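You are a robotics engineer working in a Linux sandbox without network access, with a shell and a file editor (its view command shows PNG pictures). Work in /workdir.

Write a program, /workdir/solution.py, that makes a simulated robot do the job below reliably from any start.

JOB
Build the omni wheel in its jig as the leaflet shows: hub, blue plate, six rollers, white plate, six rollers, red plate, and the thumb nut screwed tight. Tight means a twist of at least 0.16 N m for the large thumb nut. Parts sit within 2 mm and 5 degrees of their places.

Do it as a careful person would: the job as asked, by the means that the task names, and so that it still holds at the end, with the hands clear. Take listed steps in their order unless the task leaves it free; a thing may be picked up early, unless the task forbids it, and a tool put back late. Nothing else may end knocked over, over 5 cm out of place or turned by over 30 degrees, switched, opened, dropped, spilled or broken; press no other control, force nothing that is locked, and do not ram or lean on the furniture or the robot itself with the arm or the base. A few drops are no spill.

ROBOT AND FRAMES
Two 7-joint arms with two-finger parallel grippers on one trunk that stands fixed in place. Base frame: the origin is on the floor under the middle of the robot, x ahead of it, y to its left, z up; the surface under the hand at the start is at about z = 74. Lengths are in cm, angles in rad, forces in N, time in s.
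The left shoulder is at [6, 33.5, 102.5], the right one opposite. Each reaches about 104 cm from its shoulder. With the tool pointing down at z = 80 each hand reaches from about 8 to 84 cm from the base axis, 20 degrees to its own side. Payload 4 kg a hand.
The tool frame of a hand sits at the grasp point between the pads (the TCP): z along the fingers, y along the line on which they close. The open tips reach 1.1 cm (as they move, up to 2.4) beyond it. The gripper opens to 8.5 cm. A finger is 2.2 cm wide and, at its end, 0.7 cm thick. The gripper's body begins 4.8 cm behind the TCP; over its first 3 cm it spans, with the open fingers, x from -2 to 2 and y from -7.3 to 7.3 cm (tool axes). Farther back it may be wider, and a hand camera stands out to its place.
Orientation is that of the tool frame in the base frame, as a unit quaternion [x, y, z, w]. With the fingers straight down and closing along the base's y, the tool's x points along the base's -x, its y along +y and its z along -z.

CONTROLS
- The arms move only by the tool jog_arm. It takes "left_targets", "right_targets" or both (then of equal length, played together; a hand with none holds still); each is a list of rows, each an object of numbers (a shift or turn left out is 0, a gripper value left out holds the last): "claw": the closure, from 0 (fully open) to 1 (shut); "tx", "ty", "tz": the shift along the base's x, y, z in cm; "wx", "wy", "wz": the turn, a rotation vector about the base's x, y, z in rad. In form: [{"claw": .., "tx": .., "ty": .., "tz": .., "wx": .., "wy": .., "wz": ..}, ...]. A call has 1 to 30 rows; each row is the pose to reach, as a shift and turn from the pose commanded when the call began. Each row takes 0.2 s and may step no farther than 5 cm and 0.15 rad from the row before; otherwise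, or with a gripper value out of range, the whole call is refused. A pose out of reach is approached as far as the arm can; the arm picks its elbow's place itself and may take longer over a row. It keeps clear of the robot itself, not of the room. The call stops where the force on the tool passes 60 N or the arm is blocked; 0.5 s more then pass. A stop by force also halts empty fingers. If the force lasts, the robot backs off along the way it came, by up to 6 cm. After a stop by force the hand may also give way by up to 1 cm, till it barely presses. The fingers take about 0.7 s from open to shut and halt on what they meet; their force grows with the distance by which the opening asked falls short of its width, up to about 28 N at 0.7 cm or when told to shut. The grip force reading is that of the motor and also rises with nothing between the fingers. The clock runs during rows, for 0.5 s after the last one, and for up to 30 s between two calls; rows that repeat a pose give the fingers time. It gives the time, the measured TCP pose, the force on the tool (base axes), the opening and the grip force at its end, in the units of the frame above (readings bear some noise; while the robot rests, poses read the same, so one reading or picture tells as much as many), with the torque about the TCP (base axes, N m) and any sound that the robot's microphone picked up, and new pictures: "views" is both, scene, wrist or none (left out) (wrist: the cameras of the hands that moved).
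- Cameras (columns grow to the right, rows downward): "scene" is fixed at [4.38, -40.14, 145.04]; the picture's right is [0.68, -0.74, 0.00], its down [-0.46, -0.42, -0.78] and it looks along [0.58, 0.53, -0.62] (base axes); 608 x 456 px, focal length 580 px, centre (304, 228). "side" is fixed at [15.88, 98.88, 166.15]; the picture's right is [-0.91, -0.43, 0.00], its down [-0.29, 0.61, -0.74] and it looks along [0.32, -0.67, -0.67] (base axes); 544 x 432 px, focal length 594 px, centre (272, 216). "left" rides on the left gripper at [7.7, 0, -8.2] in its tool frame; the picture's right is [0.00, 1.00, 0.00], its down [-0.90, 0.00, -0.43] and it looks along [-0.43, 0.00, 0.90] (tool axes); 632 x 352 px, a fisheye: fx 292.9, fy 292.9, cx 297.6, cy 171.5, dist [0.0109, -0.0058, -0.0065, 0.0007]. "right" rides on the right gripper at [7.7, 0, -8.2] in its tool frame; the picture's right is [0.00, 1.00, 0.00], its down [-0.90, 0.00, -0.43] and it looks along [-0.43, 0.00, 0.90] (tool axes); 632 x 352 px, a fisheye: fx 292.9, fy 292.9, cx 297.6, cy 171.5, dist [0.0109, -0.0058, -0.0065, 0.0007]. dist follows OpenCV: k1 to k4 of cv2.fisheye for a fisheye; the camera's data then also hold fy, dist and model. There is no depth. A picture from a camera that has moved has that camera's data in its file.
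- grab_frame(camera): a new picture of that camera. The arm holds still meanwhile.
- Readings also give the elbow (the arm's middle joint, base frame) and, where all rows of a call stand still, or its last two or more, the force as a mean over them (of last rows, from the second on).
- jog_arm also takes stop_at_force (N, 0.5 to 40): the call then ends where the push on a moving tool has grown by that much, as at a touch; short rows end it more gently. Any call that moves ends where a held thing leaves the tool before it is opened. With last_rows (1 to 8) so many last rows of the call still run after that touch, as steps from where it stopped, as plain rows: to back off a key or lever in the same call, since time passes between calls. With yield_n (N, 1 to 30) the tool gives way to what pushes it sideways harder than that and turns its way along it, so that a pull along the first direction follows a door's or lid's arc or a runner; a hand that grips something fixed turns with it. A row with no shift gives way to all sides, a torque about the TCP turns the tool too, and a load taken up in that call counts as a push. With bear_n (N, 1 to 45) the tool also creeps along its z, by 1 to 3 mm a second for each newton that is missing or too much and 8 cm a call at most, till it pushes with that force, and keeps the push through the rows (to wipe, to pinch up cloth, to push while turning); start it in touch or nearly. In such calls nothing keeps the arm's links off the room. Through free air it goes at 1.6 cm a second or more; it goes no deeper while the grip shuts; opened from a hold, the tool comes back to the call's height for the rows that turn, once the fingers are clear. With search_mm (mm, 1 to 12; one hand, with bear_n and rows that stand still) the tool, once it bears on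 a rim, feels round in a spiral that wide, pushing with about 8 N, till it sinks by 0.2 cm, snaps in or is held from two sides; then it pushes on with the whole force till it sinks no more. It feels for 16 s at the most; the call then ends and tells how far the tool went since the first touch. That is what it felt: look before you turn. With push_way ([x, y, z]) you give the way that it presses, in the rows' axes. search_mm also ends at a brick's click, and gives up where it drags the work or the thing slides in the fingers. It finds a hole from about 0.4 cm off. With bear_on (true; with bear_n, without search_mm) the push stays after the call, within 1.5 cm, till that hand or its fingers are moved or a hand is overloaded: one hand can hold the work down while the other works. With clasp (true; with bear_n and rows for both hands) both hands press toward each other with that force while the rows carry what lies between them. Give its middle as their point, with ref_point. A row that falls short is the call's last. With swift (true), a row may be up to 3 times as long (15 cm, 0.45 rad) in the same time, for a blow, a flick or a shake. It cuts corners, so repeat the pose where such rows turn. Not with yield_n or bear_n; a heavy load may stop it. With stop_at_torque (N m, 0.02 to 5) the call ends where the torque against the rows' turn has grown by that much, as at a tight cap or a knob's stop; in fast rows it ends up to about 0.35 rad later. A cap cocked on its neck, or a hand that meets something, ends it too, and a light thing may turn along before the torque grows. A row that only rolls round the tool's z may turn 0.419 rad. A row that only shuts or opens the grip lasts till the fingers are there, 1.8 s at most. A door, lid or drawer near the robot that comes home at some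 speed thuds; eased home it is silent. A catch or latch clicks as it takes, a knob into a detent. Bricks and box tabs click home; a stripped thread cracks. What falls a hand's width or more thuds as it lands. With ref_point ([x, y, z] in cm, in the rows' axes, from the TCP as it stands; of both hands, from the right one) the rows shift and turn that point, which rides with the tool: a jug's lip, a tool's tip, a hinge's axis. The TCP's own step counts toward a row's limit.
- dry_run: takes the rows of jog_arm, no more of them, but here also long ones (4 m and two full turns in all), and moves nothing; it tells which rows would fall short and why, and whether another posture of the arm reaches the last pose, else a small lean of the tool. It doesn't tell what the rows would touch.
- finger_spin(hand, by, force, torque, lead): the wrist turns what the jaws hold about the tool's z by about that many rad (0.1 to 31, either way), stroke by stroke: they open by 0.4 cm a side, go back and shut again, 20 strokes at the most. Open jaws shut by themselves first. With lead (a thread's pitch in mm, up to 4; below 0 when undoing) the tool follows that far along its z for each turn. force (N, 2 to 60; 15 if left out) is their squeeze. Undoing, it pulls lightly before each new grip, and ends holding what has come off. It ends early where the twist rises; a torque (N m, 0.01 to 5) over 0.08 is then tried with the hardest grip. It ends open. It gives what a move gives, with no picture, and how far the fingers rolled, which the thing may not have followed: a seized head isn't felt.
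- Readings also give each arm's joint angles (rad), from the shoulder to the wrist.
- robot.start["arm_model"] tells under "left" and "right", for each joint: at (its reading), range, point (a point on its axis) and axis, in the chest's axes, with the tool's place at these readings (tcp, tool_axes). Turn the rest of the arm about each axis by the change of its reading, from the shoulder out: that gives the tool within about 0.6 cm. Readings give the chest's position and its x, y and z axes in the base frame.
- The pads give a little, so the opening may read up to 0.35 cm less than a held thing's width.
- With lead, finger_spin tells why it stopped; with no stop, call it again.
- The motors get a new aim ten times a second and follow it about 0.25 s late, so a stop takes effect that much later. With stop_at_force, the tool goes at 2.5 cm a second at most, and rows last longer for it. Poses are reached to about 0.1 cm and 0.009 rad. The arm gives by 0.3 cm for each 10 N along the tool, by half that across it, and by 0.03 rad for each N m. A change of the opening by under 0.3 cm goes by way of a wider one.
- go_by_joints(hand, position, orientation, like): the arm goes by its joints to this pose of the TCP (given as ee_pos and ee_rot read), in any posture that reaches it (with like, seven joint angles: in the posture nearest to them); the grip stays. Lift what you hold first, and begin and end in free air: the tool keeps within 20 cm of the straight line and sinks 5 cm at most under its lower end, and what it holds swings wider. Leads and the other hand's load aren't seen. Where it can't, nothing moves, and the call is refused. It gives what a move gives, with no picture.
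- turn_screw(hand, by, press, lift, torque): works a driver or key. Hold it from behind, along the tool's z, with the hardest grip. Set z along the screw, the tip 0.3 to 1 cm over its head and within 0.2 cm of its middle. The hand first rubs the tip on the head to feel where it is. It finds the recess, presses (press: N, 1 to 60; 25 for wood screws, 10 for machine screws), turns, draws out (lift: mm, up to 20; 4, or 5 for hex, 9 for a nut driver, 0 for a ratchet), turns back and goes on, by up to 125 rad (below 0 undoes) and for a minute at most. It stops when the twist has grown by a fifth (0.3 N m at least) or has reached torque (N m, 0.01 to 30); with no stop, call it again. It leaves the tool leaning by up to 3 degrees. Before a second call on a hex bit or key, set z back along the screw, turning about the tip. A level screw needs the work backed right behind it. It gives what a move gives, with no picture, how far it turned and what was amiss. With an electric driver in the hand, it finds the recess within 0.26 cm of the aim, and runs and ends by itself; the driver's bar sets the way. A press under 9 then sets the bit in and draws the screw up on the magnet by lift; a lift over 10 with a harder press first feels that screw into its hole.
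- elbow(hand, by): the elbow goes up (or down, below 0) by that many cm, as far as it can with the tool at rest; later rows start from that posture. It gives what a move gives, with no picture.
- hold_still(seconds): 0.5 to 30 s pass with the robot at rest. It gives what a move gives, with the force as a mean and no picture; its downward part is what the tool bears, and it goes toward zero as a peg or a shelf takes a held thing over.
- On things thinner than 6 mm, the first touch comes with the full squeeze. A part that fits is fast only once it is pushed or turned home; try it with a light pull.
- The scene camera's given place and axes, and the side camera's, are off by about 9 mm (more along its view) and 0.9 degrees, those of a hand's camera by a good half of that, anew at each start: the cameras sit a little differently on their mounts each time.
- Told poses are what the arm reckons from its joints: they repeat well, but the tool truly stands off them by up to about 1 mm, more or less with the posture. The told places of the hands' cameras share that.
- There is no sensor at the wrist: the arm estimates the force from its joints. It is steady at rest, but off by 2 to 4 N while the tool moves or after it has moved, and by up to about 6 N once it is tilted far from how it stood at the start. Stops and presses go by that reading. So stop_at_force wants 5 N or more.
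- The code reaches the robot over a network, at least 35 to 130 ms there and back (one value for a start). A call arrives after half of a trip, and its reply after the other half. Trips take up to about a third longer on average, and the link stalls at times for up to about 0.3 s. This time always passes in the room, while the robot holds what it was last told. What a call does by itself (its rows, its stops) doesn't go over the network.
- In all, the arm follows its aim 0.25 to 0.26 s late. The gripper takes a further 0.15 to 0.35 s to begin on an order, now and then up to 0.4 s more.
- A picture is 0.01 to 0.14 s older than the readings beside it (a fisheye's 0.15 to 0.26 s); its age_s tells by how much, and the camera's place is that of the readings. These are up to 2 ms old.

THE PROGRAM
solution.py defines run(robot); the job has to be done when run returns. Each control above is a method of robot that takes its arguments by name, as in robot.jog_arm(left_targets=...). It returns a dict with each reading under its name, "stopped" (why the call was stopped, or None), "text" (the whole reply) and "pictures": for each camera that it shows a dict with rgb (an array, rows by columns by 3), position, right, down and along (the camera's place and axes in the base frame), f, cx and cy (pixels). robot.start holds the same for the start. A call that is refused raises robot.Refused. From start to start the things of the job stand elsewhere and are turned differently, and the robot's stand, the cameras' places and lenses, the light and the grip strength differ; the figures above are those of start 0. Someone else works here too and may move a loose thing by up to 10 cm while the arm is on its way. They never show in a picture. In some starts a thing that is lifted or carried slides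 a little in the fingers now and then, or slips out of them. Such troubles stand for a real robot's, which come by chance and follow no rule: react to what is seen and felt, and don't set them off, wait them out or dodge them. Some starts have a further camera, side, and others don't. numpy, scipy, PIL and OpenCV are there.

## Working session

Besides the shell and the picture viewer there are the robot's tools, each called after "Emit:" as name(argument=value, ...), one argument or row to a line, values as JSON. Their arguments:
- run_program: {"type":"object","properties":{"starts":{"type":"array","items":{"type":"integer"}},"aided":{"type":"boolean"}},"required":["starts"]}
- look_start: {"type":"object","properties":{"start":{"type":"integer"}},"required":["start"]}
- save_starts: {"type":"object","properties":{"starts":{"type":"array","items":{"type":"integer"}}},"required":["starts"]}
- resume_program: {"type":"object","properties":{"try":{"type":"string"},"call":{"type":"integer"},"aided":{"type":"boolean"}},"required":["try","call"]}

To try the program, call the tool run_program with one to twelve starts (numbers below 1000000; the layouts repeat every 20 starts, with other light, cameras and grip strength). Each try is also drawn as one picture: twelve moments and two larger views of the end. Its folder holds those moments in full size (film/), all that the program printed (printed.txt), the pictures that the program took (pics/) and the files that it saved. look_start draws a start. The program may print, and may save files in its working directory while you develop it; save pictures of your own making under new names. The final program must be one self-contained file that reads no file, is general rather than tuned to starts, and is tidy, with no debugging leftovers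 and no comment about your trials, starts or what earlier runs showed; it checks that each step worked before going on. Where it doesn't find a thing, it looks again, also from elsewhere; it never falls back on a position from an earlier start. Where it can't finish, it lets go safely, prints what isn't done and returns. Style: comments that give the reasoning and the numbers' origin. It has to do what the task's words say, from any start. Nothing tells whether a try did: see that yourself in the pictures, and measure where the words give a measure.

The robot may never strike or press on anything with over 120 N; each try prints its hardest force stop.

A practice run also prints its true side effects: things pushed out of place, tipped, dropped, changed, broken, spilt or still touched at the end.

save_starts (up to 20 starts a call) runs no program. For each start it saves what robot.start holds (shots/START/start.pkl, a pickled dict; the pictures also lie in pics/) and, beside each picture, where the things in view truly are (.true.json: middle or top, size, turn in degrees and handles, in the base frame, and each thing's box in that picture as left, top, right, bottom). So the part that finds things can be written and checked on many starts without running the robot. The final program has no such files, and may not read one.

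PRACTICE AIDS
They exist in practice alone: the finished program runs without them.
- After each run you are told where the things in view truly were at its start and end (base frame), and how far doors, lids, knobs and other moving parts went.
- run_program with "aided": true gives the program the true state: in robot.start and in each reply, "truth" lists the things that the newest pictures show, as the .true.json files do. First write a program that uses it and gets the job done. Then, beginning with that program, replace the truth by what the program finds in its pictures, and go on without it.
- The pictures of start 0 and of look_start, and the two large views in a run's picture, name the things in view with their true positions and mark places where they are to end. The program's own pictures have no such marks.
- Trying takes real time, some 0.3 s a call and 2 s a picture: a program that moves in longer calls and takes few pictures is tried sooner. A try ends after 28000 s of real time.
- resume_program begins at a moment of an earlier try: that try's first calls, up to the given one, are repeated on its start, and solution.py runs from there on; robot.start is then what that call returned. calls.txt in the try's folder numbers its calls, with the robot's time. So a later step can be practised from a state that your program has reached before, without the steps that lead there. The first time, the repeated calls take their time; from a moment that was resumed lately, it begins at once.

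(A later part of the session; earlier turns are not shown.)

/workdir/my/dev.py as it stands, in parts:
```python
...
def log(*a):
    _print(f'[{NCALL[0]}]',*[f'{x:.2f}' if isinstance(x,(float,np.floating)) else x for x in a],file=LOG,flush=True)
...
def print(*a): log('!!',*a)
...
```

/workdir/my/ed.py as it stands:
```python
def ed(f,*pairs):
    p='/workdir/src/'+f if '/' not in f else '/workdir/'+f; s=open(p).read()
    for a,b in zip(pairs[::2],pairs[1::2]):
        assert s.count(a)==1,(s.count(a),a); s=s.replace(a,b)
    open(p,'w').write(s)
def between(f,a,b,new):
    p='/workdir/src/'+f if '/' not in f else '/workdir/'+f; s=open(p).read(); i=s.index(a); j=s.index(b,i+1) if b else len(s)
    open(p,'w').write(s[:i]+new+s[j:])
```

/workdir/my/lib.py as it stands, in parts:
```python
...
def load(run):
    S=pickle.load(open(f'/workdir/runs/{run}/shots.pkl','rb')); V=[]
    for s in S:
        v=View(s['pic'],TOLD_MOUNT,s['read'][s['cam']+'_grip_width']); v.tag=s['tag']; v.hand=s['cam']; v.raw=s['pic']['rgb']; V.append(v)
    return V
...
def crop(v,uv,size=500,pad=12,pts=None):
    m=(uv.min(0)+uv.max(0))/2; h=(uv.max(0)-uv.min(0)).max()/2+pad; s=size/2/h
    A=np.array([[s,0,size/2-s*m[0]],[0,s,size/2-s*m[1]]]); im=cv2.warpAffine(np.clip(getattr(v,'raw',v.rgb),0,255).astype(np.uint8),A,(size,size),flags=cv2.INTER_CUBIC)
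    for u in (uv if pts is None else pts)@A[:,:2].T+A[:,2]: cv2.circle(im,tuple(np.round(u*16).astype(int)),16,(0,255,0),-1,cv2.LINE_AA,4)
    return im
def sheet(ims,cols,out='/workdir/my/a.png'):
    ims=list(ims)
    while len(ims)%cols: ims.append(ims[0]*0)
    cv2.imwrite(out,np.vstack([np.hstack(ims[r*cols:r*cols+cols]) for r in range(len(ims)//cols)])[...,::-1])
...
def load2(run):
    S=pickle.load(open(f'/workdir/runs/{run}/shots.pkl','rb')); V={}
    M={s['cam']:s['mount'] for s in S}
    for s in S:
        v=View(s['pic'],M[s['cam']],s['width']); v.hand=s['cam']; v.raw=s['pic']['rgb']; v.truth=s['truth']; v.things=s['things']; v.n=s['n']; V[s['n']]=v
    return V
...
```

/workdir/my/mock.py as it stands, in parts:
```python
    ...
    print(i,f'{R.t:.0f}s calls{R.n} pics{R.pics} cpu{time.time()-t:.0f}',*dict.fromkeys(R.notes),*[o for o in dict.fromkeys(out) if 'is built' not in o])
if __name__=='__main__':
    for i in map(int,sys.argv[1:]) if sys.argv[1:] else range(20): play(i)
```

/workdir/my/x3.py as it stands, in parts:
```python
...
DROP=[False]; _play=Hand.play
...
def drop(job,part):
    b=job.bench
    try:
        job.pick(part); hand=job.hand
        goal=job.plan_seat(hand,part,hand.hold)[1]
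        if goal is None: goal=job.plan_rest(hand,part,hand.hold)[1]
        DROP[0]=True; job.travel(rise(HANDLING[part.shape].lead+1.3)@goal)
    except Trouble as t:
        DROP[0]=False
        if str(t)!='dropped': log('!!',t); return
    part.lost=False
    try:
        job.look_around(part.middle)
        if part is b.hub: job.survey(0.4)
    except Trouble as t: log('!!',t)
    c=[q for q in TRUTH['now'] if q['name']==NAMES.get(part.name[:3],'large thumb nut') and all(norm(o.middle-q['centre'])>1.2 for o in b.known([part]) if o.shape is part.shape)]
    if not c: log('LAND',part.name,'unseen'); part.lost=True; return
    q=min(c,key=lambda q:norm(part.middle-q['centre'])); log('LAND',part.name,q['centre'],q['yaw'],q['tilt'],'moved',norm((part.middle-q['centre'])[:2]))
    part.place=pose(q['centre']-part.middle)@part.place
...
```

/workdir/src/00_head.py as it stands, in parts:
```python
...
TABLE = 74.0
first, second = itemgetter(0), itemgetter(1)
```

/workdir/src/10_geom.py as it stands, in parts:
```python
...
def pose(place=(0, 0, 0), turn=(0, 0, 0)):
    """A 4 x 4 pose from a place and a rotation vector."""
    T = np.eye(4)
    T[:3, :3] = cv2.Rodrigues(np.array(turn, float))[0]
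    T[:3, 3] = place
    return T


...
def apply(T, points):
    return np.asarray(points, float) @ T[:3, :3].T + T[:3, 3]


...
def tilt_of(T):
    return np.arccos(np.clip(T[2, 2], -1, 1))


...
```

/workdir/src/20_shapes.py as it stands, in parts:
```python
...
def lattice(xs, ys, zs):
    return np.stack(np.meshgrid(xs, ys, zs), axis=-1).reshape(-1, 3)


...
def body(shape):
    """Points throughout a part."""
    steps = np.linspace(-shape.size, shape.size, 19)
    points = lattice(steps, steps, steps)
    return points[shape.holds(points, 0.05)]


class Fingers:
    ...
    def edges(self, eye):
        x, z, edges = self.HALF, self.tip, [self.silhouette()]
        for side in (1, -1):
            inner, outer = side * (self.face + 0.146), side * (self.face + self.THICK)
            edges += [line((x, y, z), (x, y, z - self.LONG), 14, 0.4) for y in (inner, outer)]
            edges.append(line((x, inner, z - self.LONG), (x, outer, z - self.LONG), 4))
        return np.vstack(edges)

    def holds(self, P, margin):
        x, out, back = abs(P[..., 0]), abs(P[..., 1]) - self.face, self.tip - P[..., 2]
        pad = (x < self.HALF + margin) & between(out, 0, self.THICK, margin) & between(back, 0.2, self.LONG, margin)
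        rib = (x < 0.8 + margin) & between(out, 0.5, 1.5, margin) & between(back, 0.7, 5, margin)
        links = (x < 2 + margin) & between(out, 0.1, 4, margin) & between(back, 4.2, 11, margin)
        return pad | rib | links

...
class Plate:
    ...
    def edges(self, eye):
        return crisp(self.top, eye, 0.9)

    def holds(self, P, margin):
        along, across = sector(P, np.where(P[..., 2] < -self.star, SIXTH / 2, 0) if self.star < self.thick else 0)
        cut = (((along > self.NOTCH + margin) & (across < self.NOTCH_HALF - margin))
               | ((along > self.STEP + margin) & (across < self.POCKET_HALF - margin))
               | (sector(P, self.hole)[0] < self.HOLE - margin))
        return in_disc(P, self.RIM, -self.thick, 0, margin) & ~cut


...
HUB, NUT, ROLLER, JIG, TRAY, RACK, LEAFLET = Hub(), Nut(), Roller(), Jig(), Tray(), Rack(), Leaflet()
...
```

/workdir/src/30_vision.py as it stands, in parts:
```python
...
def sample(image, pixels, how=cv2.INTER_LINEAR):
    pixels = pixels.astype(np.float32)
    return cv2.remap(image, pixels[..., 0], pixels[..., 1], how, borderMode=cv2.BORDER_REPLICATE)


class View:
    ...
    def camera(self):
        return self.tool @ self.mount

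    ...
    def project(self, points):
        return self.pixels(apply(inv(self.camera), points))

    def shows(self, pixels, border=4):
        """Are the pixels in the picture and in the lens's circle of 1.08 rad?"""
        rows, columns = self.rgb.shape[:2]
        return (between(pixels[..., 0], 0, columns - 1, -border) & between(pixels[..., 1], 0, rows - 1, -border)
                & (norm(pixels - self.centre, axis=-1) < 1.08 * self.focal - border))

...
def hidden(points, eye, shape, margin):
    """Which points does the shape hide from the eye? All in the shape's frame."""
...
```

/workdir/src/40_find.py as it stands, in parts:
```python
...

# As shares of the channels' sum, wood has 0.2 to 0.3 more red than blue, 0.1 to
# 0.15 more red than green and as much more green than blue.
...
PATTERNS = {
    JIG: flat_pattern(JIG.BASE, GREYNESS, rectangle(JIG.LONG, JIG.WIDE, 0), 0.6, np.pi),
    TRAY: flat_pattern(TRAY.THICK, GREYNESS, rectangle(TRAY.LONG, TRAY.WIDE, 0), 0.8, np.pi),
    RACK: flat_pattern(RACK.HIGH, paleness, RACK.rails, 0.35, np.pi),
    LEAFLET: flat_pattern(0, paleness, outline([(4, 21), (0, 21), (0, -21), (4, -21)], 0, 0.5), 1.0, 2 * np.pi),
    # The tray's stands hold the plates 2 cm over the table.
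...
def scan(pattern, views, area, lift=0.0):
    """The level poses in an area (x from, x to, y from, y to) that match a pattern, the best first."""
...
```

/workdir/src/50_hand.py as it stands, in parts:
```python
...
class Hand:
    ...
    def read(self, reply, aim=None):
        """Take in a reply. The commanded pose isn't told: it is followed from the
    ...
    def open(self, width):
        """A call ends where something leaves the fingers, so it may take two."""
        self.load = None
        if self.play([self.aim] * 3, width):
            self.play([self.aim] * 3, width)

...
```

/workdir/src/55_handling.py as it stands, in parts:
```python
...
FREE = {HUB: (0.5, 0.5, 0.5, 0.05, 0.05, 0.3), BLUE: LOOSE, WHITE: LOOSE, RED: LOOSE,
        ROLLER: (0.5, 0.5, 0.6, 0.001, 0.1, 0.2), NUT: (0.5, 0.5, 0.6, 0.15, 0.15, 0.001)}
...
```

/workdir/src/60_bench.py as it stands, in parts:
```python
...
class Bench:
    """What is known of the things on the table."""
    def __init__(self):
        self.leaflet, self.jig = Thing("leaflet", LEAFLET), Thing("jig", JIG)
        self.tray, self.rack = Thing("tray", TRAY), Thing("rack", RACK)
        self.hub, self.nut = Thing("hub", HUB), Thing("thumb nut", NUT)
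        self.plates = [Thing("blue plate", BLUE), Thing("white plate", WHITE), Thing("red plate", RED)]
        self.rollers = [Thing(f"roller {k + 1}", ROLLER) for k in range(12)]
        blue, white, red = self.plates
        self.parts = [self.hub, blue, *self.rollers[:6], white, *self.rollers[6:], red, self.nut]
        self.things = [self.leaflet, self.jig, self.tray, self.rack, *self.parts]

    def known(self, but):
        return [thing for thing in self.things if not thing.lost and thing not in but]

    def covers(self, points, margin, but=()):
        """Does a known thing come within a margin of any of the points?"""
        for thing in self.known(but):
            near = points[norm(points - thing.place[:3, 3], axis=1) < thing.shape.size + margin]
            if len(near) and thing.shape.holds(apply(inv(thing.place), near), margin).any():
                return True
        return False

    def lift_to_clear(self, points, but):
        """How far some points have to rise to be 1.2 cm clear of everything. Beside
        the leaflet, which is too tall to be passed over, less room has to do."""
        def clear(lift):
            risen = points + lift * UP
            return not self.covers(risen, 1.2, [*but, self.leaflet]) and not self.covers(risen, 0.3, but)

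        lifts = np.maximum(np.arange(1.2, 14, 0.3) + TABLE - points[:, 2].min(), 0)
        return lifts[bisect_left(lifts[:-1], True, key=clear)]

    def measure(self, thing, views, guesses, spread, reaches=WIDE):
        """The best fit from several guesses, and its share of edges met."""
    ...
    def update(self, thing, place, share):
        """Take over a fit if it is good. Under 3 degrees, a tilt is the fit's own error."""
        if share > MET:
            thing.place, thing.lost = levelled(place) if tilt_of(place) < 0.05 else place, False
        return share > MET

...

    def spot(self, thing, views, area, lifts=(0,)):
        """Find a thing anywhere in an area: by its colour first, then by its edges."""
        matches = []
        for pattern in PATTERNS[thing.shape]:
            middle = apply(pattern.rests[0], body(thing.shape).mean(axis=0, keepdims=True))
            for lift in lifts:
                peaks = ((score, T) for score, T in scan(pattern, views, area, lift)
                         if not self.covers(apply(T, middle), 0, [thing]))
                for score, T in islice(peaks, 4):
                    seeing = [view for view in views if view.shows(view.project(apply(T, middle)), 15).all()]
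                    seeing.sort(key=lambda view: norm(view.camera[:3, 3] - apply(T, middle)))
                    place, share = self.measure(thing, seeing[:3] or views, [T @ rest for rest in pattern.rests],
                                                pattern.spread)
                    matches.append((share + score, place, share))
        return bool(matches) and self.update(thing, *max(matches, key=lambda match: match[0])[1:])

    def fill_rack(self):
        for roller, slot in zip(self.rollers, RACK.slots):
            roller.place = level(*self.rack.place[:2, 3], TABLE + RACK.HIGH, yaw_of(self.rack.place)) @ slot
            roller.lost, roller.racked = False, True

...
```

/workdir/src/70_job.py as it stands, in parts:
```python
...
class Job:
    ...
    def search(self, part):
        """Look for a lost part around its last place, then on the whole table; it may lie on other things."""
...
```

Emit:
run_program(
  starts=[23,24,26,33,34,36,37,39],
  aided=true,
)

```text
start 23: the program ran to its end; ended at 175 s after 87 calls; force stops 0; side effects: none; picture: runs/010_start23/film.png
truly, at the start (base frame, cm): hex hub middle [45.5, -2.2, 77.2], turned -88.0 degrees; lower plate middle [54.5, 8.4, 76.5], turned -90.0 degrees; roller middle [55.5, -35.8, 76.2], turned -156.0 degrees; roller middle [51.3, -37.7, 76.2], turned -156.0 degrees; roller middle [47.1, -39.6, 76.2], turned -156.0 degrees; roller middle [42.8, -41.4, 76.2], turned -156.0 degrees; roller middle [53.0, -30.4, 76.2], turned -156.0 degrees; roller middle [48.8, -32.2, 76.2], turned -156.0 degrees; middle plate middle [54.5, 22.0, 77.2], turned -90.0 degrees; roller middle [44.6, -34.1, 76.2], turned -156.0 degrees; roller middle [40.4, -35.9, 76.2], turned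 -156.0 degrees; roller middle [50.6, -24.9, 76.2], turned -156.0 degrees; roller middle [46.4, -26.7, 76.2], turned -156.0 degrees; roller middle [42.2, -28.6, 76.2], turned -156.0 degrees; roller middle [38.0, -30.4, 76.2], turned -156.0 degrees; upper plate middle [67.5, 8.3, 76.4], turned -90.0 degrees
truly, at the end (base frame, cm): hex hub middle [43.8, 5.2, 77.2], turned -91.0 degrees; lower plate middle [55.0, 3.1, 75.8], turned -90.0 degrees; roller middle [55.5, -35.8, 76.2], turned -156.0 degrees; roller middle [51.3, -37.7, 76.2], turned -156.0 degrees; roller middle [47.1, -39.6, 76.2], turned -156.0 degrees; roller middle [42.8, -41.4, 76.2], turned -156.0 degrees; roller middle [53.0, -30.4, 76.2], turned -156.0 degrees; roller middle [48.8, -32.2, 76.2], turned -156.0 degrees; middle plate middle [54.5, 21.8, 77.2], turned -99.0 degrees; roller middle [44.6, -34.1, 76.2], turned -156.0 degrees; roller middle [40.4, -35.9, 76.2], turned -156.0 degrees; roller middle [50.6, -24.9, 76.2], turned -156.0 degrees; roller middle [46.4, -26.7, 76.2], turned -156.0 degrees; roller middle [42.2, -28.6, 76.2], turned -156.0 degrees; roller middle [38.0, -30.4, 76.2], turned -156.0 degrees; upper plate middle [67.6, 8.1, 76.4], turned -90.0 degrees

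start 24: the program ran to its end; ended at 576 s after 247 calls; force stops 0; side effects: none; picture: runs/010_start24/film.png
truly, at the start (base frame, cm): hex hub middle [32.3, 16.4, 77.2], turned 34.0 degrees; lower plate middle [52.8, 17.7, 76.5], turned -90.0 degrees; roller middle [63.9, -26.3, 76.2], turned -171.0 degrees; roller middle [59.4, -27.1, 76.2], turned -171.0 degrees; roller middle [54.9, -27.8, 76.2], turned -171.0 degrees; roller middle [50.3, -28.6, 76.2], turned -171.0 degrees; roller middle [63.0, -20.4, 76.2], turned -171.0 degrees; roller middle [58.4, -21.2, 76.2], turned -171.0 degrees; middle plate middle [52.8, 31.3, 77.2], turned -90.0 degrees; roller middle [53.9, -21.9, 76.2], turned -171.0 degrees; roller middle [49.4, -22.6, 76.2], turned -171.0 degrees; roller middle [62.0, -14.5, 76.2], turned -171.0 degrees; roller middle [57.5, -15.2, 76.2], turned -171.0 degrees; roller middle [52.9, -16.0, 76.2], turned -171.0 degrees; roller middle [48.4, -16.7, 76.2], turned -171.0 degrees; upper plate middle [65.8, 17.7, 76.4], turned -90.0 degrees
truly, at the end (base frame, cm): hex hub middle [54.5, 0.0, 77.7], turned 31.0 degrees; lower plate middle [54.5, 0.0, 76.5], turned -89.0 degrees; roller middle [74.8, 8.3, 75.1], turned 39.0 degrees; roller middle [50.9, -9.6, 75.1], turned 128.0 degrees; roller middle [54.8, -11.0, 75.1], turned -88.0 degrees; roller middle [42.9, -8.3, 75.1], turned -164.0 degrees; roller middle [60.7, -8.4, 75.1], turned 116.0 degrees; roller middle [59.7, -6.4, 75.3], turned 129.0 degrees; middle plate middle [53.3, 8.9, 77.7], turned 14.0 degrees; roller middle [58.9, 2.7, 76.6], turned -140.0 degrees; roller middle [54.4, 5.2, 76.4], turned -89.0 degrees; roller middle [50.1, 2.2, 77.0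], turned -72.0 degrees; roller middle [55.0, -8.4, 75.1], turned -123.0 degrees; roller middle [52.9, -16.0, 76.2], turned -171.0 degrees; roller middle [48.4, -16.7, 76.2], turned -171.0 degrees; upper plate middle [54.7, 0.4, 80.5], turned -30.0 degrees

start 26: the program ran to its end; ended at 228 s after 114 calls; force stops 0; side effects: none; picture: runs/010_start26/film.png
truly, at the start (base frame, cm): hex hub middle [69.0, 4.4, 77.2], turned 100.0 degrees; lower plate middle [59.0, 18.1, 76.5], turned -91.0 degrees; roller middle [57.9, -28.5, 76.2], turned 179.0 degrees; roller middle [53.3, -28.4, 76.2], turned 179.0 degrees; roller middle [48.7, -28.2, 76.2], turned 179.0 degrees; roller middle [44.1, -28.1, 76.2], turned 179.0 degrees; roller middle [58.0, -22.5, 76.2], turned 179.0 degrees; roller middle [53.4, -22.4, 76.2], turned 179.0 degrees; middle plate middle [59.4, 31.7, 77.2], turned -91.0 degrees; roller middle [48.8, -22.2, 76.2], turned 179.0 degrees; roller middle [44.2, -22.1, 76.2], turned 179.0 degrees; roller middle [58.2, -16.5, 76.2], turned 179.0 degrees; roller middle [53.6, -16.4, 76.2], turned 179.0 degrees; roller middle [49.0, -16.2, 76.2], turned 179.0 degrees; roller middle [44.4, -16.1, 76.2], turned 179.0 degrees; upper plate middle [72.0, 17.7, 76.4], turned -91.0 degrees
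truly, at the end (base frame, cm): hex hub middle [68.5, 4.2, 77.2], turned 108.0 degrees; lower plate middle [59.3, 7.2, 76.0], turned -91.0 degrees; roller middle [57.9, -28.5, 76.2], turned 179.0 degrees; roller middle [53.3, -28.4, 76.2], turned 179.0 degrees; roller middle [48.7, -28.2, 76.2], turned 179.0 degrees; roller middle [44.1, -28.1, 76.2], turned 179.0 degrees; roller middle [58.0, -22.5, 76.2], turned 179.0 degrees; roller middle [53.4, -22.4, 76.2], turned 179.0 degrees; middle plate middle [59.5, 19.5, 77.4], turned -90.0 degrees; roller middle [48.8, -22.2, 76.2], turned 179.0 degrees; roller middle [44.2, -22.1, 76.2], turned 179.0 degrees; roller middle [58.2, -16.5, 76.2], turned 179.0 degrees; roller middle [53.6, -16.4, 76.2], turned 179.0 degrees; roller middle [49.0, -16.2, 76.2], turned 179.0 degrees; roller middle [44.4, -16.1, 76.2], turned 179.0 degrees; upper plate middle [60.5, 1.4, 77.2], turned -91.0 degrees

start 33: the program ran to its end; ended at 464 s after 211 calls; force stops 0; side effects: none; picture: runs/010_start33/film.png
truly, at the start (base frame, cm): hex hub middle [59.8, 5.9, 77.6], turned -173.0 degrees; lower plate middle [57.2, 21.9, 76.5], turned -88.0 degrees; roller middle [63.7, -28.2, 76.2], turned 160.0 degrees; roller middle [59.4, -26.6, 76.2], turned 160.0 degrees; roller middle [55.1, -25.0, 76.2], turned 160.0 degrees; roller middle [50.8, -23.4, 76.2], turned 160.0 degrees; roller middle [65.8, -22.5, 76.2], turned 160.0 degrees; roller middle [61.5, -20.9, 76.2], turned 160.0 degrees; middle plate middle [56.8, 35.5, 77.2], turned -88.0 degrees; roller middle [57.2, -19.3, 76.2], turned 160.0 degrees; roller middle [52.8, -17.8, 76.2], turned 160.0 degrees; roller middle [67.9, -16.9, 76.2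], turned 160.0 degrees; roller middle [63.5, -15.3, 76.2], turned 160.0 degrees; roller middle [59.2, -13.7, 76.2], turned 160.0 degrees; roller middle [54.9, -12.1, 76.2], turned 160.0 degrees; upper plate middle [70.2, 22.3, 76.4], turned -88.0 degrees
truly, at the end (base frame, cm): hex hub middle [59.5, 0.0, 77.7], turned -150.0 degrees; lower plate middle [59.5, 0.0, 76.3], turned -92.0 degrees; roller middle [71.4, -8.3, 75.1], turned 138.0 degrees; roller middle [44.8, 15.7, 75.1], turned 151.0 degrees; roller middle [55.2, -24.9, 76.2], turned 159.0 degrees; roller middle [54.9, -2.9, 77.4], turned -131.0 degrees; roller middle [60.7, -8.5, 75.1], turned -76.0 degrees; roller middle [61.6, -15.4, 76.9], turned -96.0 degrees; middle plate middle [58.5, 21.6, 77.4], turned -87.0 degrees; roller middle [57.8, -17.8, 77.5], turned 162.0 degrees; roller middle [54.7, -15.5, 77.5], turned 174.0 degrees; roller middle [67.6, -16.7, 77.0], turned 126.0 degrees; roller middle [63.7, -15.4, 76.2], turned 160.0 degrees; roller middle [59.3, -13.8, 76.2], turned 160.0 degrees; roller middle [55.0, -12.2, 76.2], turned 160.0 degrees; upper plate middle [71.4, 20.8, 76.6], turned -92.0 degrees

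start 34: the program ran to its end; ended at 228 s after 118 calls; force stops 0; side effects: none; picture: runs/010_start34/film.png
truly, at the start (base frame, cm): hex hub middle [72.0, 1.0, 77.2], turned 28.0 degrees; lower plate middle [55.1, 19.1, 76.5], turned -87.0 degrees; roller middle [57.3, -28.1, 76.2], turned 169.0 degrees; roller middle [52.7, -27.2, 76.2], turned 169.0 degrees; roller middle [48.2, -26.4, 76.2], turned 169.0 degrees; roller middle [43.7, -25.6, 76.2], turned 169.0 degrees; roller middle [58.4, -22.2, 76.2], turned 169.0 degrees; roller middle [53.8, -21.3, 76.2], turned 169.0 degrees; middle plate middle [54.4, 32.7, 77.2], turned -87.0 degrees; roller middle [49.3, -20.5, 76.2], turned 169.0 degrees; roller middle [44.8, -19.7, 76.2], turned 169.0 degrees; roller middle [59.5, -16.3, 76.2], turned 169.0 degrees; roller middle [54.9, -15.4, 76.2], turned 169.0 degrees; roller middle [50.4, -14.6, 76.2], turned 169.0 degrees; roller middle [45.9, -13.8, 76.2], turned 169.0 degrees; upper plate middle [68.1, 19.8, 76.4], turned -87.0 degrees
truly, at the end (base frame, cm): hex hub middle [65.5, 0.7, 77.2], turned 26.0 degrees; lower plate middle [57.5, -0.1, 76.3], turned -94.0 degrees; roller middle [57.3, -28.1, 76.2], turned 169.0 degrees; roller middle [52.7, -27.2, 76.2], turned 169.0 degrees; roller middle [48.2, -26.4, 76.2], turned 169.0 degrees; roller middle [43.7, -25.6, 76.2], turned 169.0 degrees; roller middle [58.4, -22.2, 76.2], turned 169.0 degrees; roller middle [53.8, -21.3, 76.2], turned 169.0 degrees; middle plate middle [57.7, 11.5, 76.4], turned -90.0 degrees; roller middle [49.3, -20.5, 76.2], turned 169.0 degrees; roller middle [44.8, -19.7, 76.2], turned 169.0 degrees; roller middle [59.5, -16.3, 76.2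], turned 169.0 degrees; roller middle [54.9, -15.4, 76.2], turned 169.0 degrees; roller middle [50.4, -14.6, 76.2], turned 169.0 degrees; roller middle [45.9, -13.8, 76.2], turned 169.0 degrees; upper plate middle [67.6, 16.9, 77.0], turned -96.0 degrees

start 36: the program ran to its end; ended at 244 s after 121 calls; force stops 0; side effects: none; picture: runs/010_start36/film.png
truly, at the start (base frame, cm): hex hub middle [49.4, 4.6, 77.2], turned -81.0 degrees; lower plate middle [58.1, 24.7, 76.5], turned -93.0 degrees; roller middle [59.1, -22.6, 76.2], turned 170.0 degrees; roller middle [54.6, -21.8, 76.2], turned 170.0 degrees; roller middle [50.1, -21.0, 76.2], turned 170.0 degrees; roller middle [45.6, -20.1, 76.2], turned 170.0 degrees; roller middle [60.2, -16.7, 76.2], turned 170.0 degrees; roller middle [55.7, -15.9, 76.2], turned 170.0 degrees; middle plate middle [58.8, 38.3, 77.2], turned -93.0 degrees; roller middle [51.2, -15.1, 76.2], turned 170.0 degrees; roller middle [46.7, -14.2, 76.2], turned 170.0 degrees; roller middle [61.3, -10.8, 76.2], turned 170.0 degrees; roller middle [56.8, -10.0, 76.2], turned 170.0 degrees; roller middle [52.3, -9.2, 76.2], turned 170.0 degrees; roller middle [47.8, -8.3, 76.2], turned 170.0 degrees; upper plate middle [71.1, 24.0, 76.4], turned -93.0 degrees
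truly, at the end (base frame, cm): hex hub middle [58.2, 5.6, 76.6], turned -124.0 degrees; lower plate middle [57.6, 25.8, 76.9], turned -98.0 degrees; roller middle [59.1, -22.6, 76.2], turned 170.0 degrees; roller middle [54.6, -21.8, 76.2], turned 170.0 degrees; roller middle [50.1, -21.0, 76.2], turned 170.0 degrees; roller middle [45.6, -20.1, 76.2], turned 170.0 degrees; roller middle [60.2, -16.7, 76.2], turned 170.0 degrees; roller middle [55.7, -15.9, 76.2], turned 170.0 degrees; middle plate middle [60.2, 30.0, 77.5], turned -54.0 degrees; roller middle [51.2, -15.1, 76.2], turned 170.0 degrees; roller middle [46.7, -14.2, 76.2], turned 170.0 degrees; roller middle [61.3, -10.8, 76.2], turned 170.0 degrees; roller middle [56.8, -10.0, 76.2], turned 170.0 degrees; roller middle [52.3, -9.2, 76.2], turned 170.0 degrees; roller middle [47.8, -8.3, 76.2], turned 170.0 degrees; upper plate middle [65.1, 14.1, 75.2], turned -155.0 degrees

start 37: the program ran to its end; ended at 204 s after 106 calls; force stops 0; side effects: none; picture: runs/010_start37/film.png
truly, at the start (base frame, cm): hex hub middle [49.8, -1.5, 77.2], turned 100.0 degrees; lower plate middle [57.6, 21.9, 76.5], turned -88.0 degrees; roller middle [62.9, -33.6, 76.2], turned 144.0 degrees; roller middle [59.2, -30.9, 76.2], turned 144.0 degrees; roller middle [55.4, -28.2, 76.2], turned 144.0 degrees; roller middle [51.7, -25.5, 76.2], turned 144.0 degrees; roller middle [66.4, -28.8, 76.2], turned 144.0 degrees; roller middle [62.7, -26.0, 76.2], turned 144.0 degrees; middle plate middle [57.1, 35.5, 77.2], turned -88.0 degrees; roller middle [59.0, -23.3, 76.2], turned 144.0 degrees; roller middle [55.3, -20.6, 76.2], turned 144.0 degrees; roller middle [69.9, -23.9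, 76.2], turned 144.0 degrees; roller middle [66.2, -21.2, 76.2], turned 144.0 degrees; roller middle [62.5, -18.5, 76.2], turned 144.0 degrees; roller middle [58.8, -15.8, 76.2], turned 144.0 degrees; upper plate middle [70.6, 22.4, 76.4], turned -88.0 degrees
truly, at the end (base frame, cm): hex hub middle [60.1, -0.2, 78.1], turned 90.0 degrees; lower plate middle [57.9, 14.6, 75.3], turned -86.0 degrees; roller middle [62.9, -33.6, 76.2], turned 144.0 degrees; roller middle [59.2, -30.9, 76.2], turned 144.0 degrees; roller middle [55.4, -28.2, 76.2], turned 144.0 degrees; roller middle [51.7, -25.5, 76.2], turned 144.0 degrees; roller middle [66.4, -28.8, 76.2], turned 144.0 degrees; roller middle [62.7, -26.0, 76.2], turned 144.0 degrees; middle plate middle [57.8, 26.6, 76.9], turned -87.0 degrees; roller middle [59.0, -23.3, 76.2], turned 144.0 degrees; roller middle [55.3, -20.6, 76.2], turned 144.0 degrees; roller middle [69.9, -23.9, 76.2], turned 144.0 degrees; roller middle [66.2, -21.2, 76.2], turned 144.0 degrees; roller middle [62.5, -18.5, 76.2], turned 144.0 degrees; roller middle [58.8, -15.8, 76.2], turned 144.0 degrees; upper plate middle [70.3, 22.3, 76.4], turned -89.0 degrees

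start 39: the program ran to its end; ended at 240 s after 111 calls; force stops 0; side effects: none; picture: runs/010_start39/film.png
truly, at the start (base frame, cm): hex hub middle [69.2, -3.0, 77.2], turned 175.0 degrees; lower plate middle [57.8, 12.7, 76.5], turned -90.0 degrees; roller middle [65.8, -35.2, 76.2], turned 174.0 degrees; roller middle [61.2, -34.8, 76.2], turned 174.0 degrees; roller middle [56.6, -34.3, 76.2], turned 174.0 degrees; roller middle [52.1, -33.9, 76.2], turned 174.0 degrees; roller middle [66.4, -29.3, 76.2], turned 174.0 degrees; roller middle [61.8, -28.8, 76.2], turned 174.0 degrees; middle plate middle [57.8, 26.3, 77.2], turned -90.0 degrees; roller middle [57.2, -28.4, 76.2], turned 174.0 degrees; roller middle [52.7, -27.9, 76.2], turned 174.0 degrees; roller middle [67.0, -23.3, 76.2], turned 174.0 degrees; roller middle [62.4, -22.9, 76.2], turned 174.0 degrees; roller middle [57.8, -22.4, 76.2], turned 174.0 degrees; roller middle [53.3, -21.9, 76.2], turned 174.0 degrees; upper plate middle [70.8, 12.7, 76.4], turned -90.0 degrees
truly, at the end (base frame, cm): hex hub middle [58.2, -9.3, 76.4], turned 140.0 degrees; lower plate middle [58.5, 7.2, 76.1], turned -90.0 degrees; roller middle [65.8, -35.2, 76.2], turned 174.0 degrees; roller middle [61.2, -34.8, 76.2], turned 174.0 degrees; roller middle [56.6, -34.3, 76.2], turned 174.0 degrees; roller middle [52.1, -33.9, 76.2], turned 174.0 degrees; roller middle [66.4, -29.3, 76.2], turned 174.0 degrees; roller middle [61.8, -28.8, 76.2], turned 174.0 degrees; middle plate middle [57.9, 19.3, 77.2], turned -77.0 degrees; roller middle [57.2, -28.4, 76.2], turned 174.0 degrees; roller middle [52.7, -27.9, 76.2], turned 174.0 degrees; roller middle [67.0, -23.3,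 76.2], turned 174.0 degrees; roller middle [62.4, -22.9, 76.2], turned 174.0 degrees; roller middle [57.8, -22.4, 76.2], turned 174.0 degrees; roller middle [53.3, -21.9, 76.2], turned 174.0 degrees; upper plate middle [68.6, 6.0, 76.0], turned -69.0 degrees
```

```bash
cd /workdir; for i in 23 24 26 33 34 36 37 39; do echo "-- $i"; grep -E 'DROP|LAND|!!|heard|blocked|passed|left the' runs/010_start$i/log.txt | python -c "
import sys,re
o=[]
for l in sys.stdin:
    w=l.split()
    if 'DROP' in l: o.append(w[0]+w[2][:3]+' '+re.search(r'\d+/\d+',l)[0])
    elif 'LAND' in l: o[-1]+=' unseen' if 'unseen' in l else f' z{w[-5][:-1]} t{w[-3]} m{float(w[-1]):.0f}'
    else: o.append(' '.join(w)[:50])
print('; '.join(o))"; done; grep -h settle runs/010_start{24,26,33}/log.txt | cut -c1-260 | head -8; grep -h width runs/010*/log.txt | awk '$3>3.5' | awk '{printf "%s ",$3}'
```

```text
-- 23
[25] !! the grip missed; [37]blu 3/15 z75.8 t14 m1; [51]thu 9/29 unseen; [73] !! the grip missed; [79]red 0/16 z76.4 t0 m2
-- 24
[76]rol 13/20 z75.1 t90 m18; [88]rol 12/26 z75.1 t84 m7; [100]rol 11/23 z75.1 t90 m4; [112]rol 13/19 z75.1 t90 m8; [124]rol 6/17 z75.1 t90 m5; [136]rol 9/15 z75.3 t73 m2; [148]rol 17/21 z77.0 t77 m0; [160]rol 18/24 z76.5 t90 m0; [172]rol 13/21 z77.4 t78 m1; [184]rol 5/13 z75.1 t96 m3; [206]whi 14/23 z77.7 t15 m2; [221]thu 2/28 unseen; [239]red 12/17 z80.5 t2 m1
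-- 26
[23]hub 0/10 z77.2 t0 m1; [60]blu 7/15 z76.0 t5 m2; [74]thu 7/19 unseen; [92]whi 7/21 z77.4 t12 m3; [106]red 14/19 z77.2 t11 m2
-- 33
[57]rol 13/23 z75.1 t90 m9; [69]rol 14/26 z75.1 t90 m23; [81]rol 0/19 z76.2 t90 m0; [93]rol 12/16 z77.4 t73 m0; [105]rol 7/16 z77.6 t90 m1; [117]rol 3/16 z77.0 t31 m1; [129]rol 2/21 z77.5 t90 m2; [141]rol 3/24 z77.5 t89 m2; [153]rol 1/24 z77.0 t101 m0; [161] !! no hand can get at it; [175]whi 7/24 z77.4 t11 m2; [189]thu 8/23 unseen; [211] !! the grip missed
-- 34
[23]hub 5/12 z77.2 t0 m3; [56]blu 12/16 z76.3 t0 m2; [70]thu 2/8 unseen; [90]whi 11/22 z76.4 t8 m2; [110]red 3/18 z77.0 t15 m3
-- 36
[33]hub 6/13 z76.6 t104 m2; [69]blu 2/17 z76.7 t11 m4; [81]thu 2/25 unseen; [99]whi 7/24 z77.5 t13 m5; [113]red 12/25 z75.2 t3 m2
-- 37
[23]hub 6/10 z78.1 t13 m1; [54]blu 5/19 z75.8 t13 m4; [68]thu 8/30 unseen; [88]whi 5/25 z76.9 t7 m2; [106] !! the grip missed
-- 39
[24]hub 3/10 z76.4 t120 m7; [56]blu 3/15 z76.0 t14 m1; [70]thu 15/30 unseen; [88]whi 3/20 z77.2 t0 m1; [103]red 4/16 z76.0 t14 m2
[49] settle (0.0,0.4,-0.2)a(0.0,0.0,0.0) (0.1,0.4,0.0)a(-0.0,-0.3,0.1) (0.1,0.4,-0.1)a(-0.1,-0.5,0.1) (0.5,-1.3,-0.4)a(-0.2,-0.8,0.1) (0.2,0.6,0.5)a(-0.5,0.0,0.4) (-0.6,-0.6,-0.2)a(-0.7,-0.4,0.1) (-0.3,-0.2,-0.1)a(-0.3,-0.0,0.2)
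[63] settle (-0.5,0.1,-0.1)a(0.0,0.0,0.0) (-0.4,0.1,0.0)a(0.3,-0.1,0.1) (0.8,-0.7,0.3)a(0.5,-0.2,0.0) (-0.1,0.0,0.0)a(-0.0,0.2,-0.1)
[67] settle (0.2,0.2,-0.2)a(0.0,0.0,0.0)
[205] settle (-0.2,0.2,0.3)a(0.0,0.0,0.0) (-0.0,0.2,0.5)a(0.1,-0.1,-0.2) (-0.1,0.2,0.4)a(0.1,-0.3,-0.5) (-0.1,0.2,0.4)a(-0.1,0.2,0.4) (0.6,-0.3,-0.8)a(-0.0,0.1,0.2) (-0.1,0.2,0.4)a(-0.4,0.3,0.6) (-0.1,0.2,0.2)a(-0.3,0.1,0.4)
[238] settle (-0.1,0.4,0.2)a(0.0,0.0,0.0) (-0.1,0.4,0.4)a(0.0,-0.2,-0.1) (-0.1,0.4,0.3)a(0.1,-0.4,-0.3) (-0.1,-1.2,-1.2)a(0.1,-0.7,-0.5) (-0.1,0.3,0.1)a(0.2,0.1,0.3)
[59] settle (-0.4,-0.5,0.7)a(0.0,0.0,0.0) (-0.6,0.6,-0.1)a(0.2,0.3,-0.4) (0.5,-0.3,-0.1)a(0.6,-0.1,-0.4) (0.5,-0.2,-0.1)a(0.3,0.0,-0.4) (-0.5,-0.7,-0.2)a(-0.0,0.1,-0.4) (-0.4,0.6,-0.1)a(0.3,0.5,-0.3) (0.1,0.5,0.1)a(0.5,0.1,-0.2)
[91] settle (0.1,0.3,-0.0)a(0.0,0.0,0.0) (0.2,0.3,0.2)a(-0.1,-0.2,0.0) (0.2,0.3,0.2)a(-0.2,-0.4,-0.1) (-0.1,-0.4,0.2)a(-0.3,-0.6,-0.2) (0.0,0.1,0.1)a(-0.3,-0.3,-0.3)
[105] settle (-0.1,-0.0,-0.4)a(0.0,0.0,0.0)
5.51 5.48 5.52 5.48 5.48 5.53 5.47 5.47 5.48 5.52 5.48 5.48 5.48 5.51 5.47 5.47 5.49 5.52 6.72 5.47 5.47 5.53 
```

```bash
cd /workdir && for i in 23 33 37; do grep -B4 'grip missed' runs/010_start$i/log.txt | cut -c1-130; done; cd my; cat > d1.py <<'E'
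from lib import *
import re
C=[]
for run in [f'010_start{i}' for i in (23,24,26,33,34,36,37,39)]:
    V=load2(run); L=open(f'../runs/{run}/log.txt').read()
    for a,name,p,b in re.findall(r'\[(\d+)\] DROP (.*?) \d+/\d+ (\(.*?\)).*?\[(\d+)\] LAND',L,re.S):
        C.append(dict(run=run,name=name,at=np.array(eval(p)),ns=[n for n in V if int(a)<n<=int(b)]))
pickle.dump(C,open('drops.pkl','wb'))
ims=[]
for c in sorted(C,key=lambda c:c['name']):
    if c['name'] in('thumb nut','hub'):
        V=load2(c['run']); v=V[c['ns'][1]]; p=c['at']*(1,1,0)+(0,0,76)
        im=crop(v,v.project(p+lattice((-6,6),(-6,6),0)),230,0,np.zeros((0,2))); cv2.putText(im,c['run'][-2:],(5,20),0,.6,(255,255,0),2); ims.append(im)
sheet(ims,5)
E
python d1.py
```

```text
[17] EXP A
[21] refine hub 0.50 (45.48,-2.23,73.99) y33.0 t0.8 err(17,-74,-0) tt0
[21] grip left lean0 roll0.8
[23] width 0.00
[25] !! the grip missed
--
[63] grip left lean0 roll0.8
[69] settle (-0.4,0.3,-0.7)a(0.0,0.0,0.0) (-0.3,0.2,0.7)a(0.2,-0.2,0.4) (-0.4,0.2,-0.2)a(0.4,-0.3,-0.0) (0.4,-1.0,-0.2)a(0.7,-0.4,
[70]    > jog_arm stopped in row 2 (left hand): FORCE
[71] width 0.00
[73] !! the grip missed
[201] refine red plate 0.98 (70.18,22.25,76.95) y1.7 t0.2 err(-0,-0,1) tt0
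[201] grip left lean0 roll0.7
[208] settle (-0.5,-0.2,0.5)a(0.0,0.0,0.0) (0.4,-0.7,-0.3)a(0.3,0.1,-0.3) (-0.4,-0.0,0.7)a(0.1,0.6,-0.1) (1.0,0.4,-0.5)a(0.4,0.6,-
[209] width 2.20
[211] !! the grip missed
[100] refine red plate 0.97 (70.65,22.49,76.96) y0.7 t0.3 err(1,1,1) tt0
[100] grip left lean0 roll4.9
[103] settle (-0.3,0.3,0.4)a(0.0,0.0,0.0) (-0.2,0.2,0.7)a(0.2,-0.2,-0.2) (-0.0,0.2,-0.5)a(0.3,-0.3,-0.6)
[104] width 6.72
[106] !! the grip missed
```

View /workdir/my/a.png

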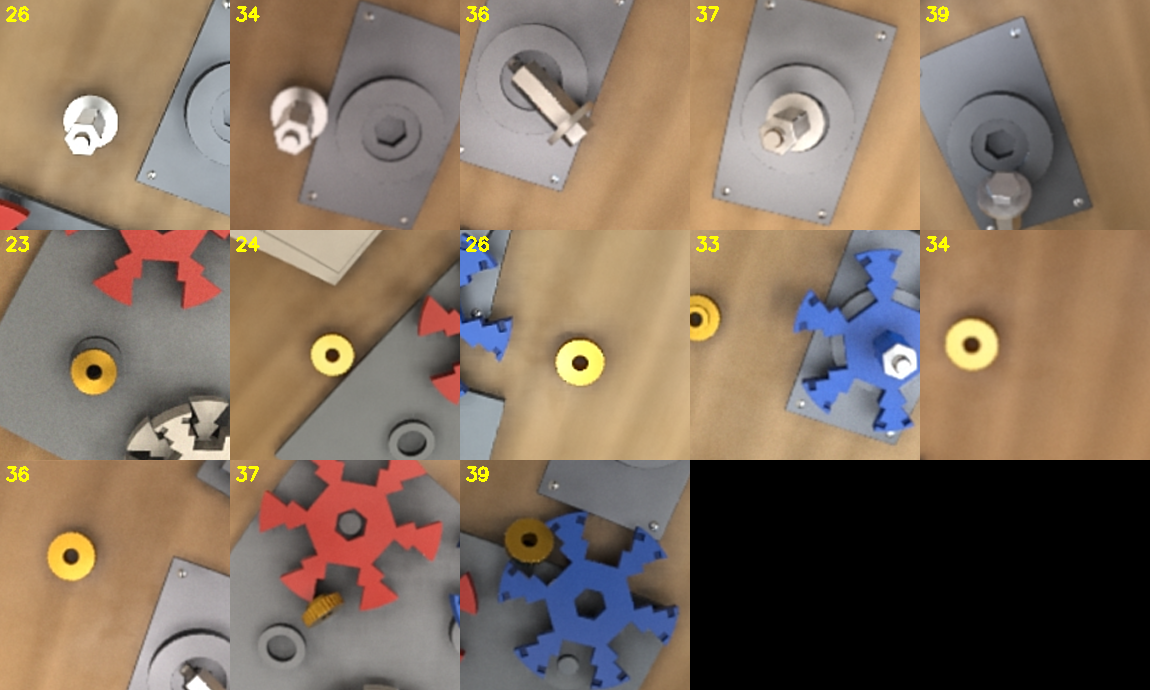

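```bash
cd /workdir && for i in 6 13 14; do grep -B3 -A1 'fell short' runs/009_start$i/log.txt | cut -c1-150; done;  grep -B7 'does not stay' runs/009_start19/log.txt | cut -c1-100
```

```text
[170] refine thumb nut 0.92 (37.76,15.39,75.19) y-0.0 t1.5 
[170] grip right lean0 roll0.5
[172] width 3.21
[174] !! the arm fell short
[180] refine red plate 0.23 (71.92,17.78,76.91) y-1.4 t0.5 err(-2,-0,1) tt0
[66] refine thumb nut 0.97 (71.38,6.02,75.30) y-0.0 t1.2 
[66] grip left lean0 roll0.4
[68] width 3.15
[70] !! the arm fell short
[71]    > jog_arm stops so far: 1, the hardest at 60 N stopped in row 5 (left hand): the force on the tool passed its limit at 60 N (the readings are 
[66] refine thumb nut 0.94 (48.94,3.45,75.29) y0.0 t0.8 
[66] grip right lean0 roll0.2
[68] width 3.16
[70] !! the arm fell short
[76] refine white plate 0.93 (54.41,32.71,78.46) y3.0 t0.1 err(0,0,1) tt0
[92] refine thumb nut 0.36 (82.86,25.87,74.23) y-60.3 t18.7 
[98] spot thumb nut True 0.71 (83.06,25.38,74.92) y-120.8 t5.1 
[103] refine thumb nut 0.38 (82.85,25.90,74.43) y-121.1 t18.8 
[109] spot thumb nut True 0.71 (83.02,25.40,75.05) y-60.5 t1.9 
[114] refine thumb nut 0.37 (82.88,25.79,74.36) y-60.9 t15.9 
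[120] spot thumb nut True 0.69 (83.04,25.41,75.06) y-120.4 t3.1 
[124] refine thumb nut 0.35 (82.86,25.40,75.39) y-120.4 t5.5 
[124] !! it does not stay where it is seen
```

```bash
cd /workdir/my && cat > d2.py <<'E'
from lib import *
import time,sys
NAMES={'hub':'hex hub','blu':'lower plate','whi':'middle plate','red':'upper plate','rol':'roller'}
def cases(kind):
    C=pickle.load(open('drops.pkl','rb'))
    C+=[dict(run='008_start11',name='hub',at=np.array([64.5,-5,78]),ns=[43,45,47])]
    for run,name,at in (('009_start13','hub',(59.5,0)),('009_start14','hub',(59.5,0)),('009_start22','hub',(64.5,0)),('009_start14','blue plate',(59.5,0)),('009_start22','blue plate',(64.5,0)),('009_start4','white plate',(54.5,0)),('009_start14','white plate',(59.5,0)),('009_start22','white plate',(64.5,0)),('009_start13','red plate',(59.5,0)),('009_start17','roller 1',(59.5,-5)),('009_start17','roller 2',(59.5,5)),('009_start17','roller 5',(56,2)),('009_start3','roller 5',(52,-9)),('009_start6','roller 3',(59.5,5))):
        import re
        n=int(re.search(r'\[(\d+)\] LAND '+name,open(f'../runs/{run}/log.txt').read())[1]); ns=[s['n'] for s in pickle.load(open(f'../runs/{run}/shots.pkl','rb')) if s['n']<=n]
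        C.append(dict(run=run,name=name,at=np.array([*at,78.]),ns=ns[-10:] if name=='hub' else ns[-3:]))
    for c in C:
        if not any(k in c['name'] for k in kind): continue
        V=load2(c['run']); views=[V[n] for n in c['ns'][:3]]; b=Bench()
        for t,q in zip(b.things,views[0].things): _,t.place,t.lost,t.racked,t.seated=q
        part=[t for t in b.things if t.name==c['name']][0]; part.lost=True
        for t in b.parts:
            if (c['run'],t.name) in FOUND and t is not part: t.place=FOUND[c['run'],t.name]
        yield c,b,part,views
try: FOUND=pickle.load(open('found.pkl','rb'))
except Exception: FOUND={}
def show(v,shape,T,txt,size=200):
    e=shape.edges(inv(inv(v.camera)@T)[:3,3])[:,:3]; e=e[~hidden(e,(inv(T)@v.camera)[:3,3],shape,-.03)]; uv=v.project(apply(T,e))
    im=crop(v,uv,size,14,uv[::1+len(uv)//120]); cv2.putText(im,txt,(3,14),0,.45,(255,255,0),1); return im
if __name__=='__main__':
    ims=[]; out=[]
    for c,b,part,views in cases(sys.argv[1:]):
        t=time.time(); x,y,_=c['at']; last=[]
        up=b.update; b.update=lambda th,p,s:(last.append((p,s)),up(th,p,s))[1]
        ok=b.spot(part,views,(x-16,x+16,y-16,y+16),True)
        if not last: out.append(f"{c['run'][-2:]}:{c['name'][-2:]} none"); continue
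        T,sh=last[-1]; m=apply(T,(0,0,3.2 if part.shape is HUB else -getattr(part.shape,'thick',0)/2))
        q=min((q for q in views[-1].truth+views[0].truth if q['name']==NAMES.get(part.name[:3])),key=lambda q:norm(m-q['centre']),default=None)
        out.append(f"{c['run'][-2:]}:{c['name'][:1]+c['name'][-1:]} {sh:.2f} e{norm(m-q['centre']) if q else -1:.1f} t{np.degrees(tilt_of(T) if part.shape is not ROLLER else np.arccos(T[2,0])):.0f}/{q and q['tilt']} {time.time()-t:.0f}s")
        if ok and (not q or norm(m-q['centre'])<.5): FOUND[c['run'],part.name]=T
        ims.append(show(views[1],part.shape,T,out[-1][:11]))
    print('; '.join(out)); sheet(ims,min(7,len(ims))); pickle.dump(FOUND,open('found.pkl','wb'))
E
python - <<'E'
from ed import *
ed('40_find.py','''# As shares of the channels' sum''','''def oddness(rgb):
    """A fallen hub mirrors wood or sky; it only stands out from what lies around it."""
    return np.clip(norm(rgb - cv2.medianBlur(rgb.astype(np.uint8), 71), axis=-1) / 35, 0.3, 1)


# As shares of the channels' sum''')
s=open('/workdir/src/40_find.py').read().rstrip('\n')+'''


def tumble(shape, colour, guess, views, taken):
    """Poses near a guess, turned in any way, with more of a colour in the shape than in
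    a shell around it, the best first. taken(points) tells where other things are.
    The best of many random poses each climb by ever smaller random steps."""
    chance = np.random.default_rng(0)
    middle, points = body(shape).mean(axis=0), chance.uniform(-shape.size, shape.size, (30000, 3))
    inner = points[shape.holds(points, 0)][:100] - middle
    shell = points[shape.holds(points, 0.5) & ~shape.holds(points, 0.2)][:140] - middle
    centre, steps = apply(guess, middle), np.arange(-shape.size - 3, shape.size + 3, 0.3)
    solid = taken(centre + lattice(steps, steps, steps)).reshape([len(steps)] * 3)
    colours = [np.where(view.finger_mask, np.median(plan), plan) for view in views for plan in [colour(view.rgb)]]

    def scores(turns, places):
        points = np.vstack([inner, shell]) @ turns.transpose(0, 2, 1) + places[:, None]
        seen = np.mean([sample(plan, view.project(points)) for view, plan in zip(views, colours)], axis=0)
        x, y, z = np.clip(np.round((points[:, :len(inner)] - centre - steps[0]) / 0.3), 0, len(steps) - 1).astype(int).T
        return seen[:, :len(inner)].mean(axis=1) - 0.8 * seen[:, len(inner):].mean(axis=1) - solid[y, x, z].mean(axis=0)

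    def shaken(turns, places, count, turn, shift):
        turns, places = np.repeat(turns, count, axis=0), np.repeat(places, count, axis=0)
        return (Rotation.from_rotvec(chance.normal(0, turn, places.shape)).as_matrix() @ turns,
                chance.normal(places, shift))

    # A plate is too flat to come to rest steeply.
    turns, places = shaken([guess[:3, :3]], [centre], 3000, 0.2 if isinstance(shape, Plate) else 2, (0.7, 0.7, 1.3))
    best = np.argsort(-scores(turns, places))[:24]
    for size in np.geomspace(0.4, 0.05, 12):
        turns, places = shaken(turns[best], places[best], 16, size / norm(inner, axis=1).mean(), size)
        score = scores(turns, places)
        best = np.argmax(score.reshape(-1, 16), axis=1) + np.arange(0, len(score), 16)
    return [(score[k], pose(places[k], Rotation.from_matrix(turns[k]).as_rotvec()) @ pose(-middle)) for k in best[np.argsort(-score[best])]]

'''
open('/workdir/src/40_find.py','w').write(s)
between('60_bench.py','    def covers(','    def lift_to_clear','''    def taken(self, points, margin=0.0, but=()):
        """Which points lie within a margin of a known thing, or under the table's top?"""
        taken = points[:, 2] < TABLE
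        for thing in self.known(but):
            near = norm(points - thing.place[:3, 3], axis=1) < thing.shape.size + margin
            if near.any():
                taken[near] |= thing.shape.holds(apply(inv(thing.place), points[near]), margin)
        return taken

    def covers(self, points, margin, but=()):
        return self.taken(points, margin, but).any()

''')
between('60_bench.py','    def spot(','    def fill_rack','''    def spot(self, thing, views, area, fallen=False):
        """Find a thing anywhere in an area: by its colour first, then by its edges."""
        matches, middle = [], body(thing.shape).mean(axis=0, keepdims=True)
        for pattern in PATTERNS[thing.shape]:
            peaks = ((score, T) for score, T in scan(pattern, views, area, 1.0 * fallen)
                     if not self.covers(apply(T @ pattern.rests[0], middle), 0, [thing]))
            for score, T in islice(peaks, 4):
                guesses = [T @ rest for rest in pattern.rests]
                spot = apply(guesses[0], middle)
                seeing = [view for view in views if view.shows(view.project(spot), 15).all()] or views
                seeing = sorted(seeing, key=lambda view: norm(view.camera[:3, 3] - spot))[:3]
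                spread = pattern.spread
                if fallen:
                    found = tumble(thing.shape, oddness if thing is self.hub else pattern.colour, guesses[0], seeing, self.taken)
                    guesses, spread = [T for _, T in found[:8]], FREE[thing.shape]
                place, share = self.measure(thing, seeing, guesses, spread)
                if not self.covers(apply(place, middle), 0, [thing]):
                    matches.append((share + score, place, share))
        return bool(matches) and self.update(thing, *max(matches, key=first)[1:])

''')
E
python d2.py hub nut
```

```text
23:tt 0.77 e-1.0 t172/None 1s; 24:tt 0.78 e-1.0 t173/None 0s; 26:hb 0.47 e0.5 t10/0 6s; 26:tt 0.48 e-1.0 t146/None 0s; 33:tt 0.79 e-1.0 t164/None 0s; 34:hb 0.20 e11.5 t32/0 5s; 34:tt 0.81 e-1.0 t167/None 0s; 36:hb 0.39 e14.5 t97/104 5s; 36:tt 0.90 e-1.0 t171/None 0s; 37:hb 0.35 e12.8 t72/13 5s; 37:tt 0.80 e-1.0 t67/None 1s; 39:hb 0.23 e20.8 t167/120 5s; 39:tt 0.90 e-1.0 t37/None 0s; 11:hb 0.34 e12.8 t109/125 5s; 13:hb 0.71 e0.1 t13/13 5s; 14:hb 0.28 e14.0 t23/17 5s; 22:hb 0.22 e14.6 t124/121 5s
```

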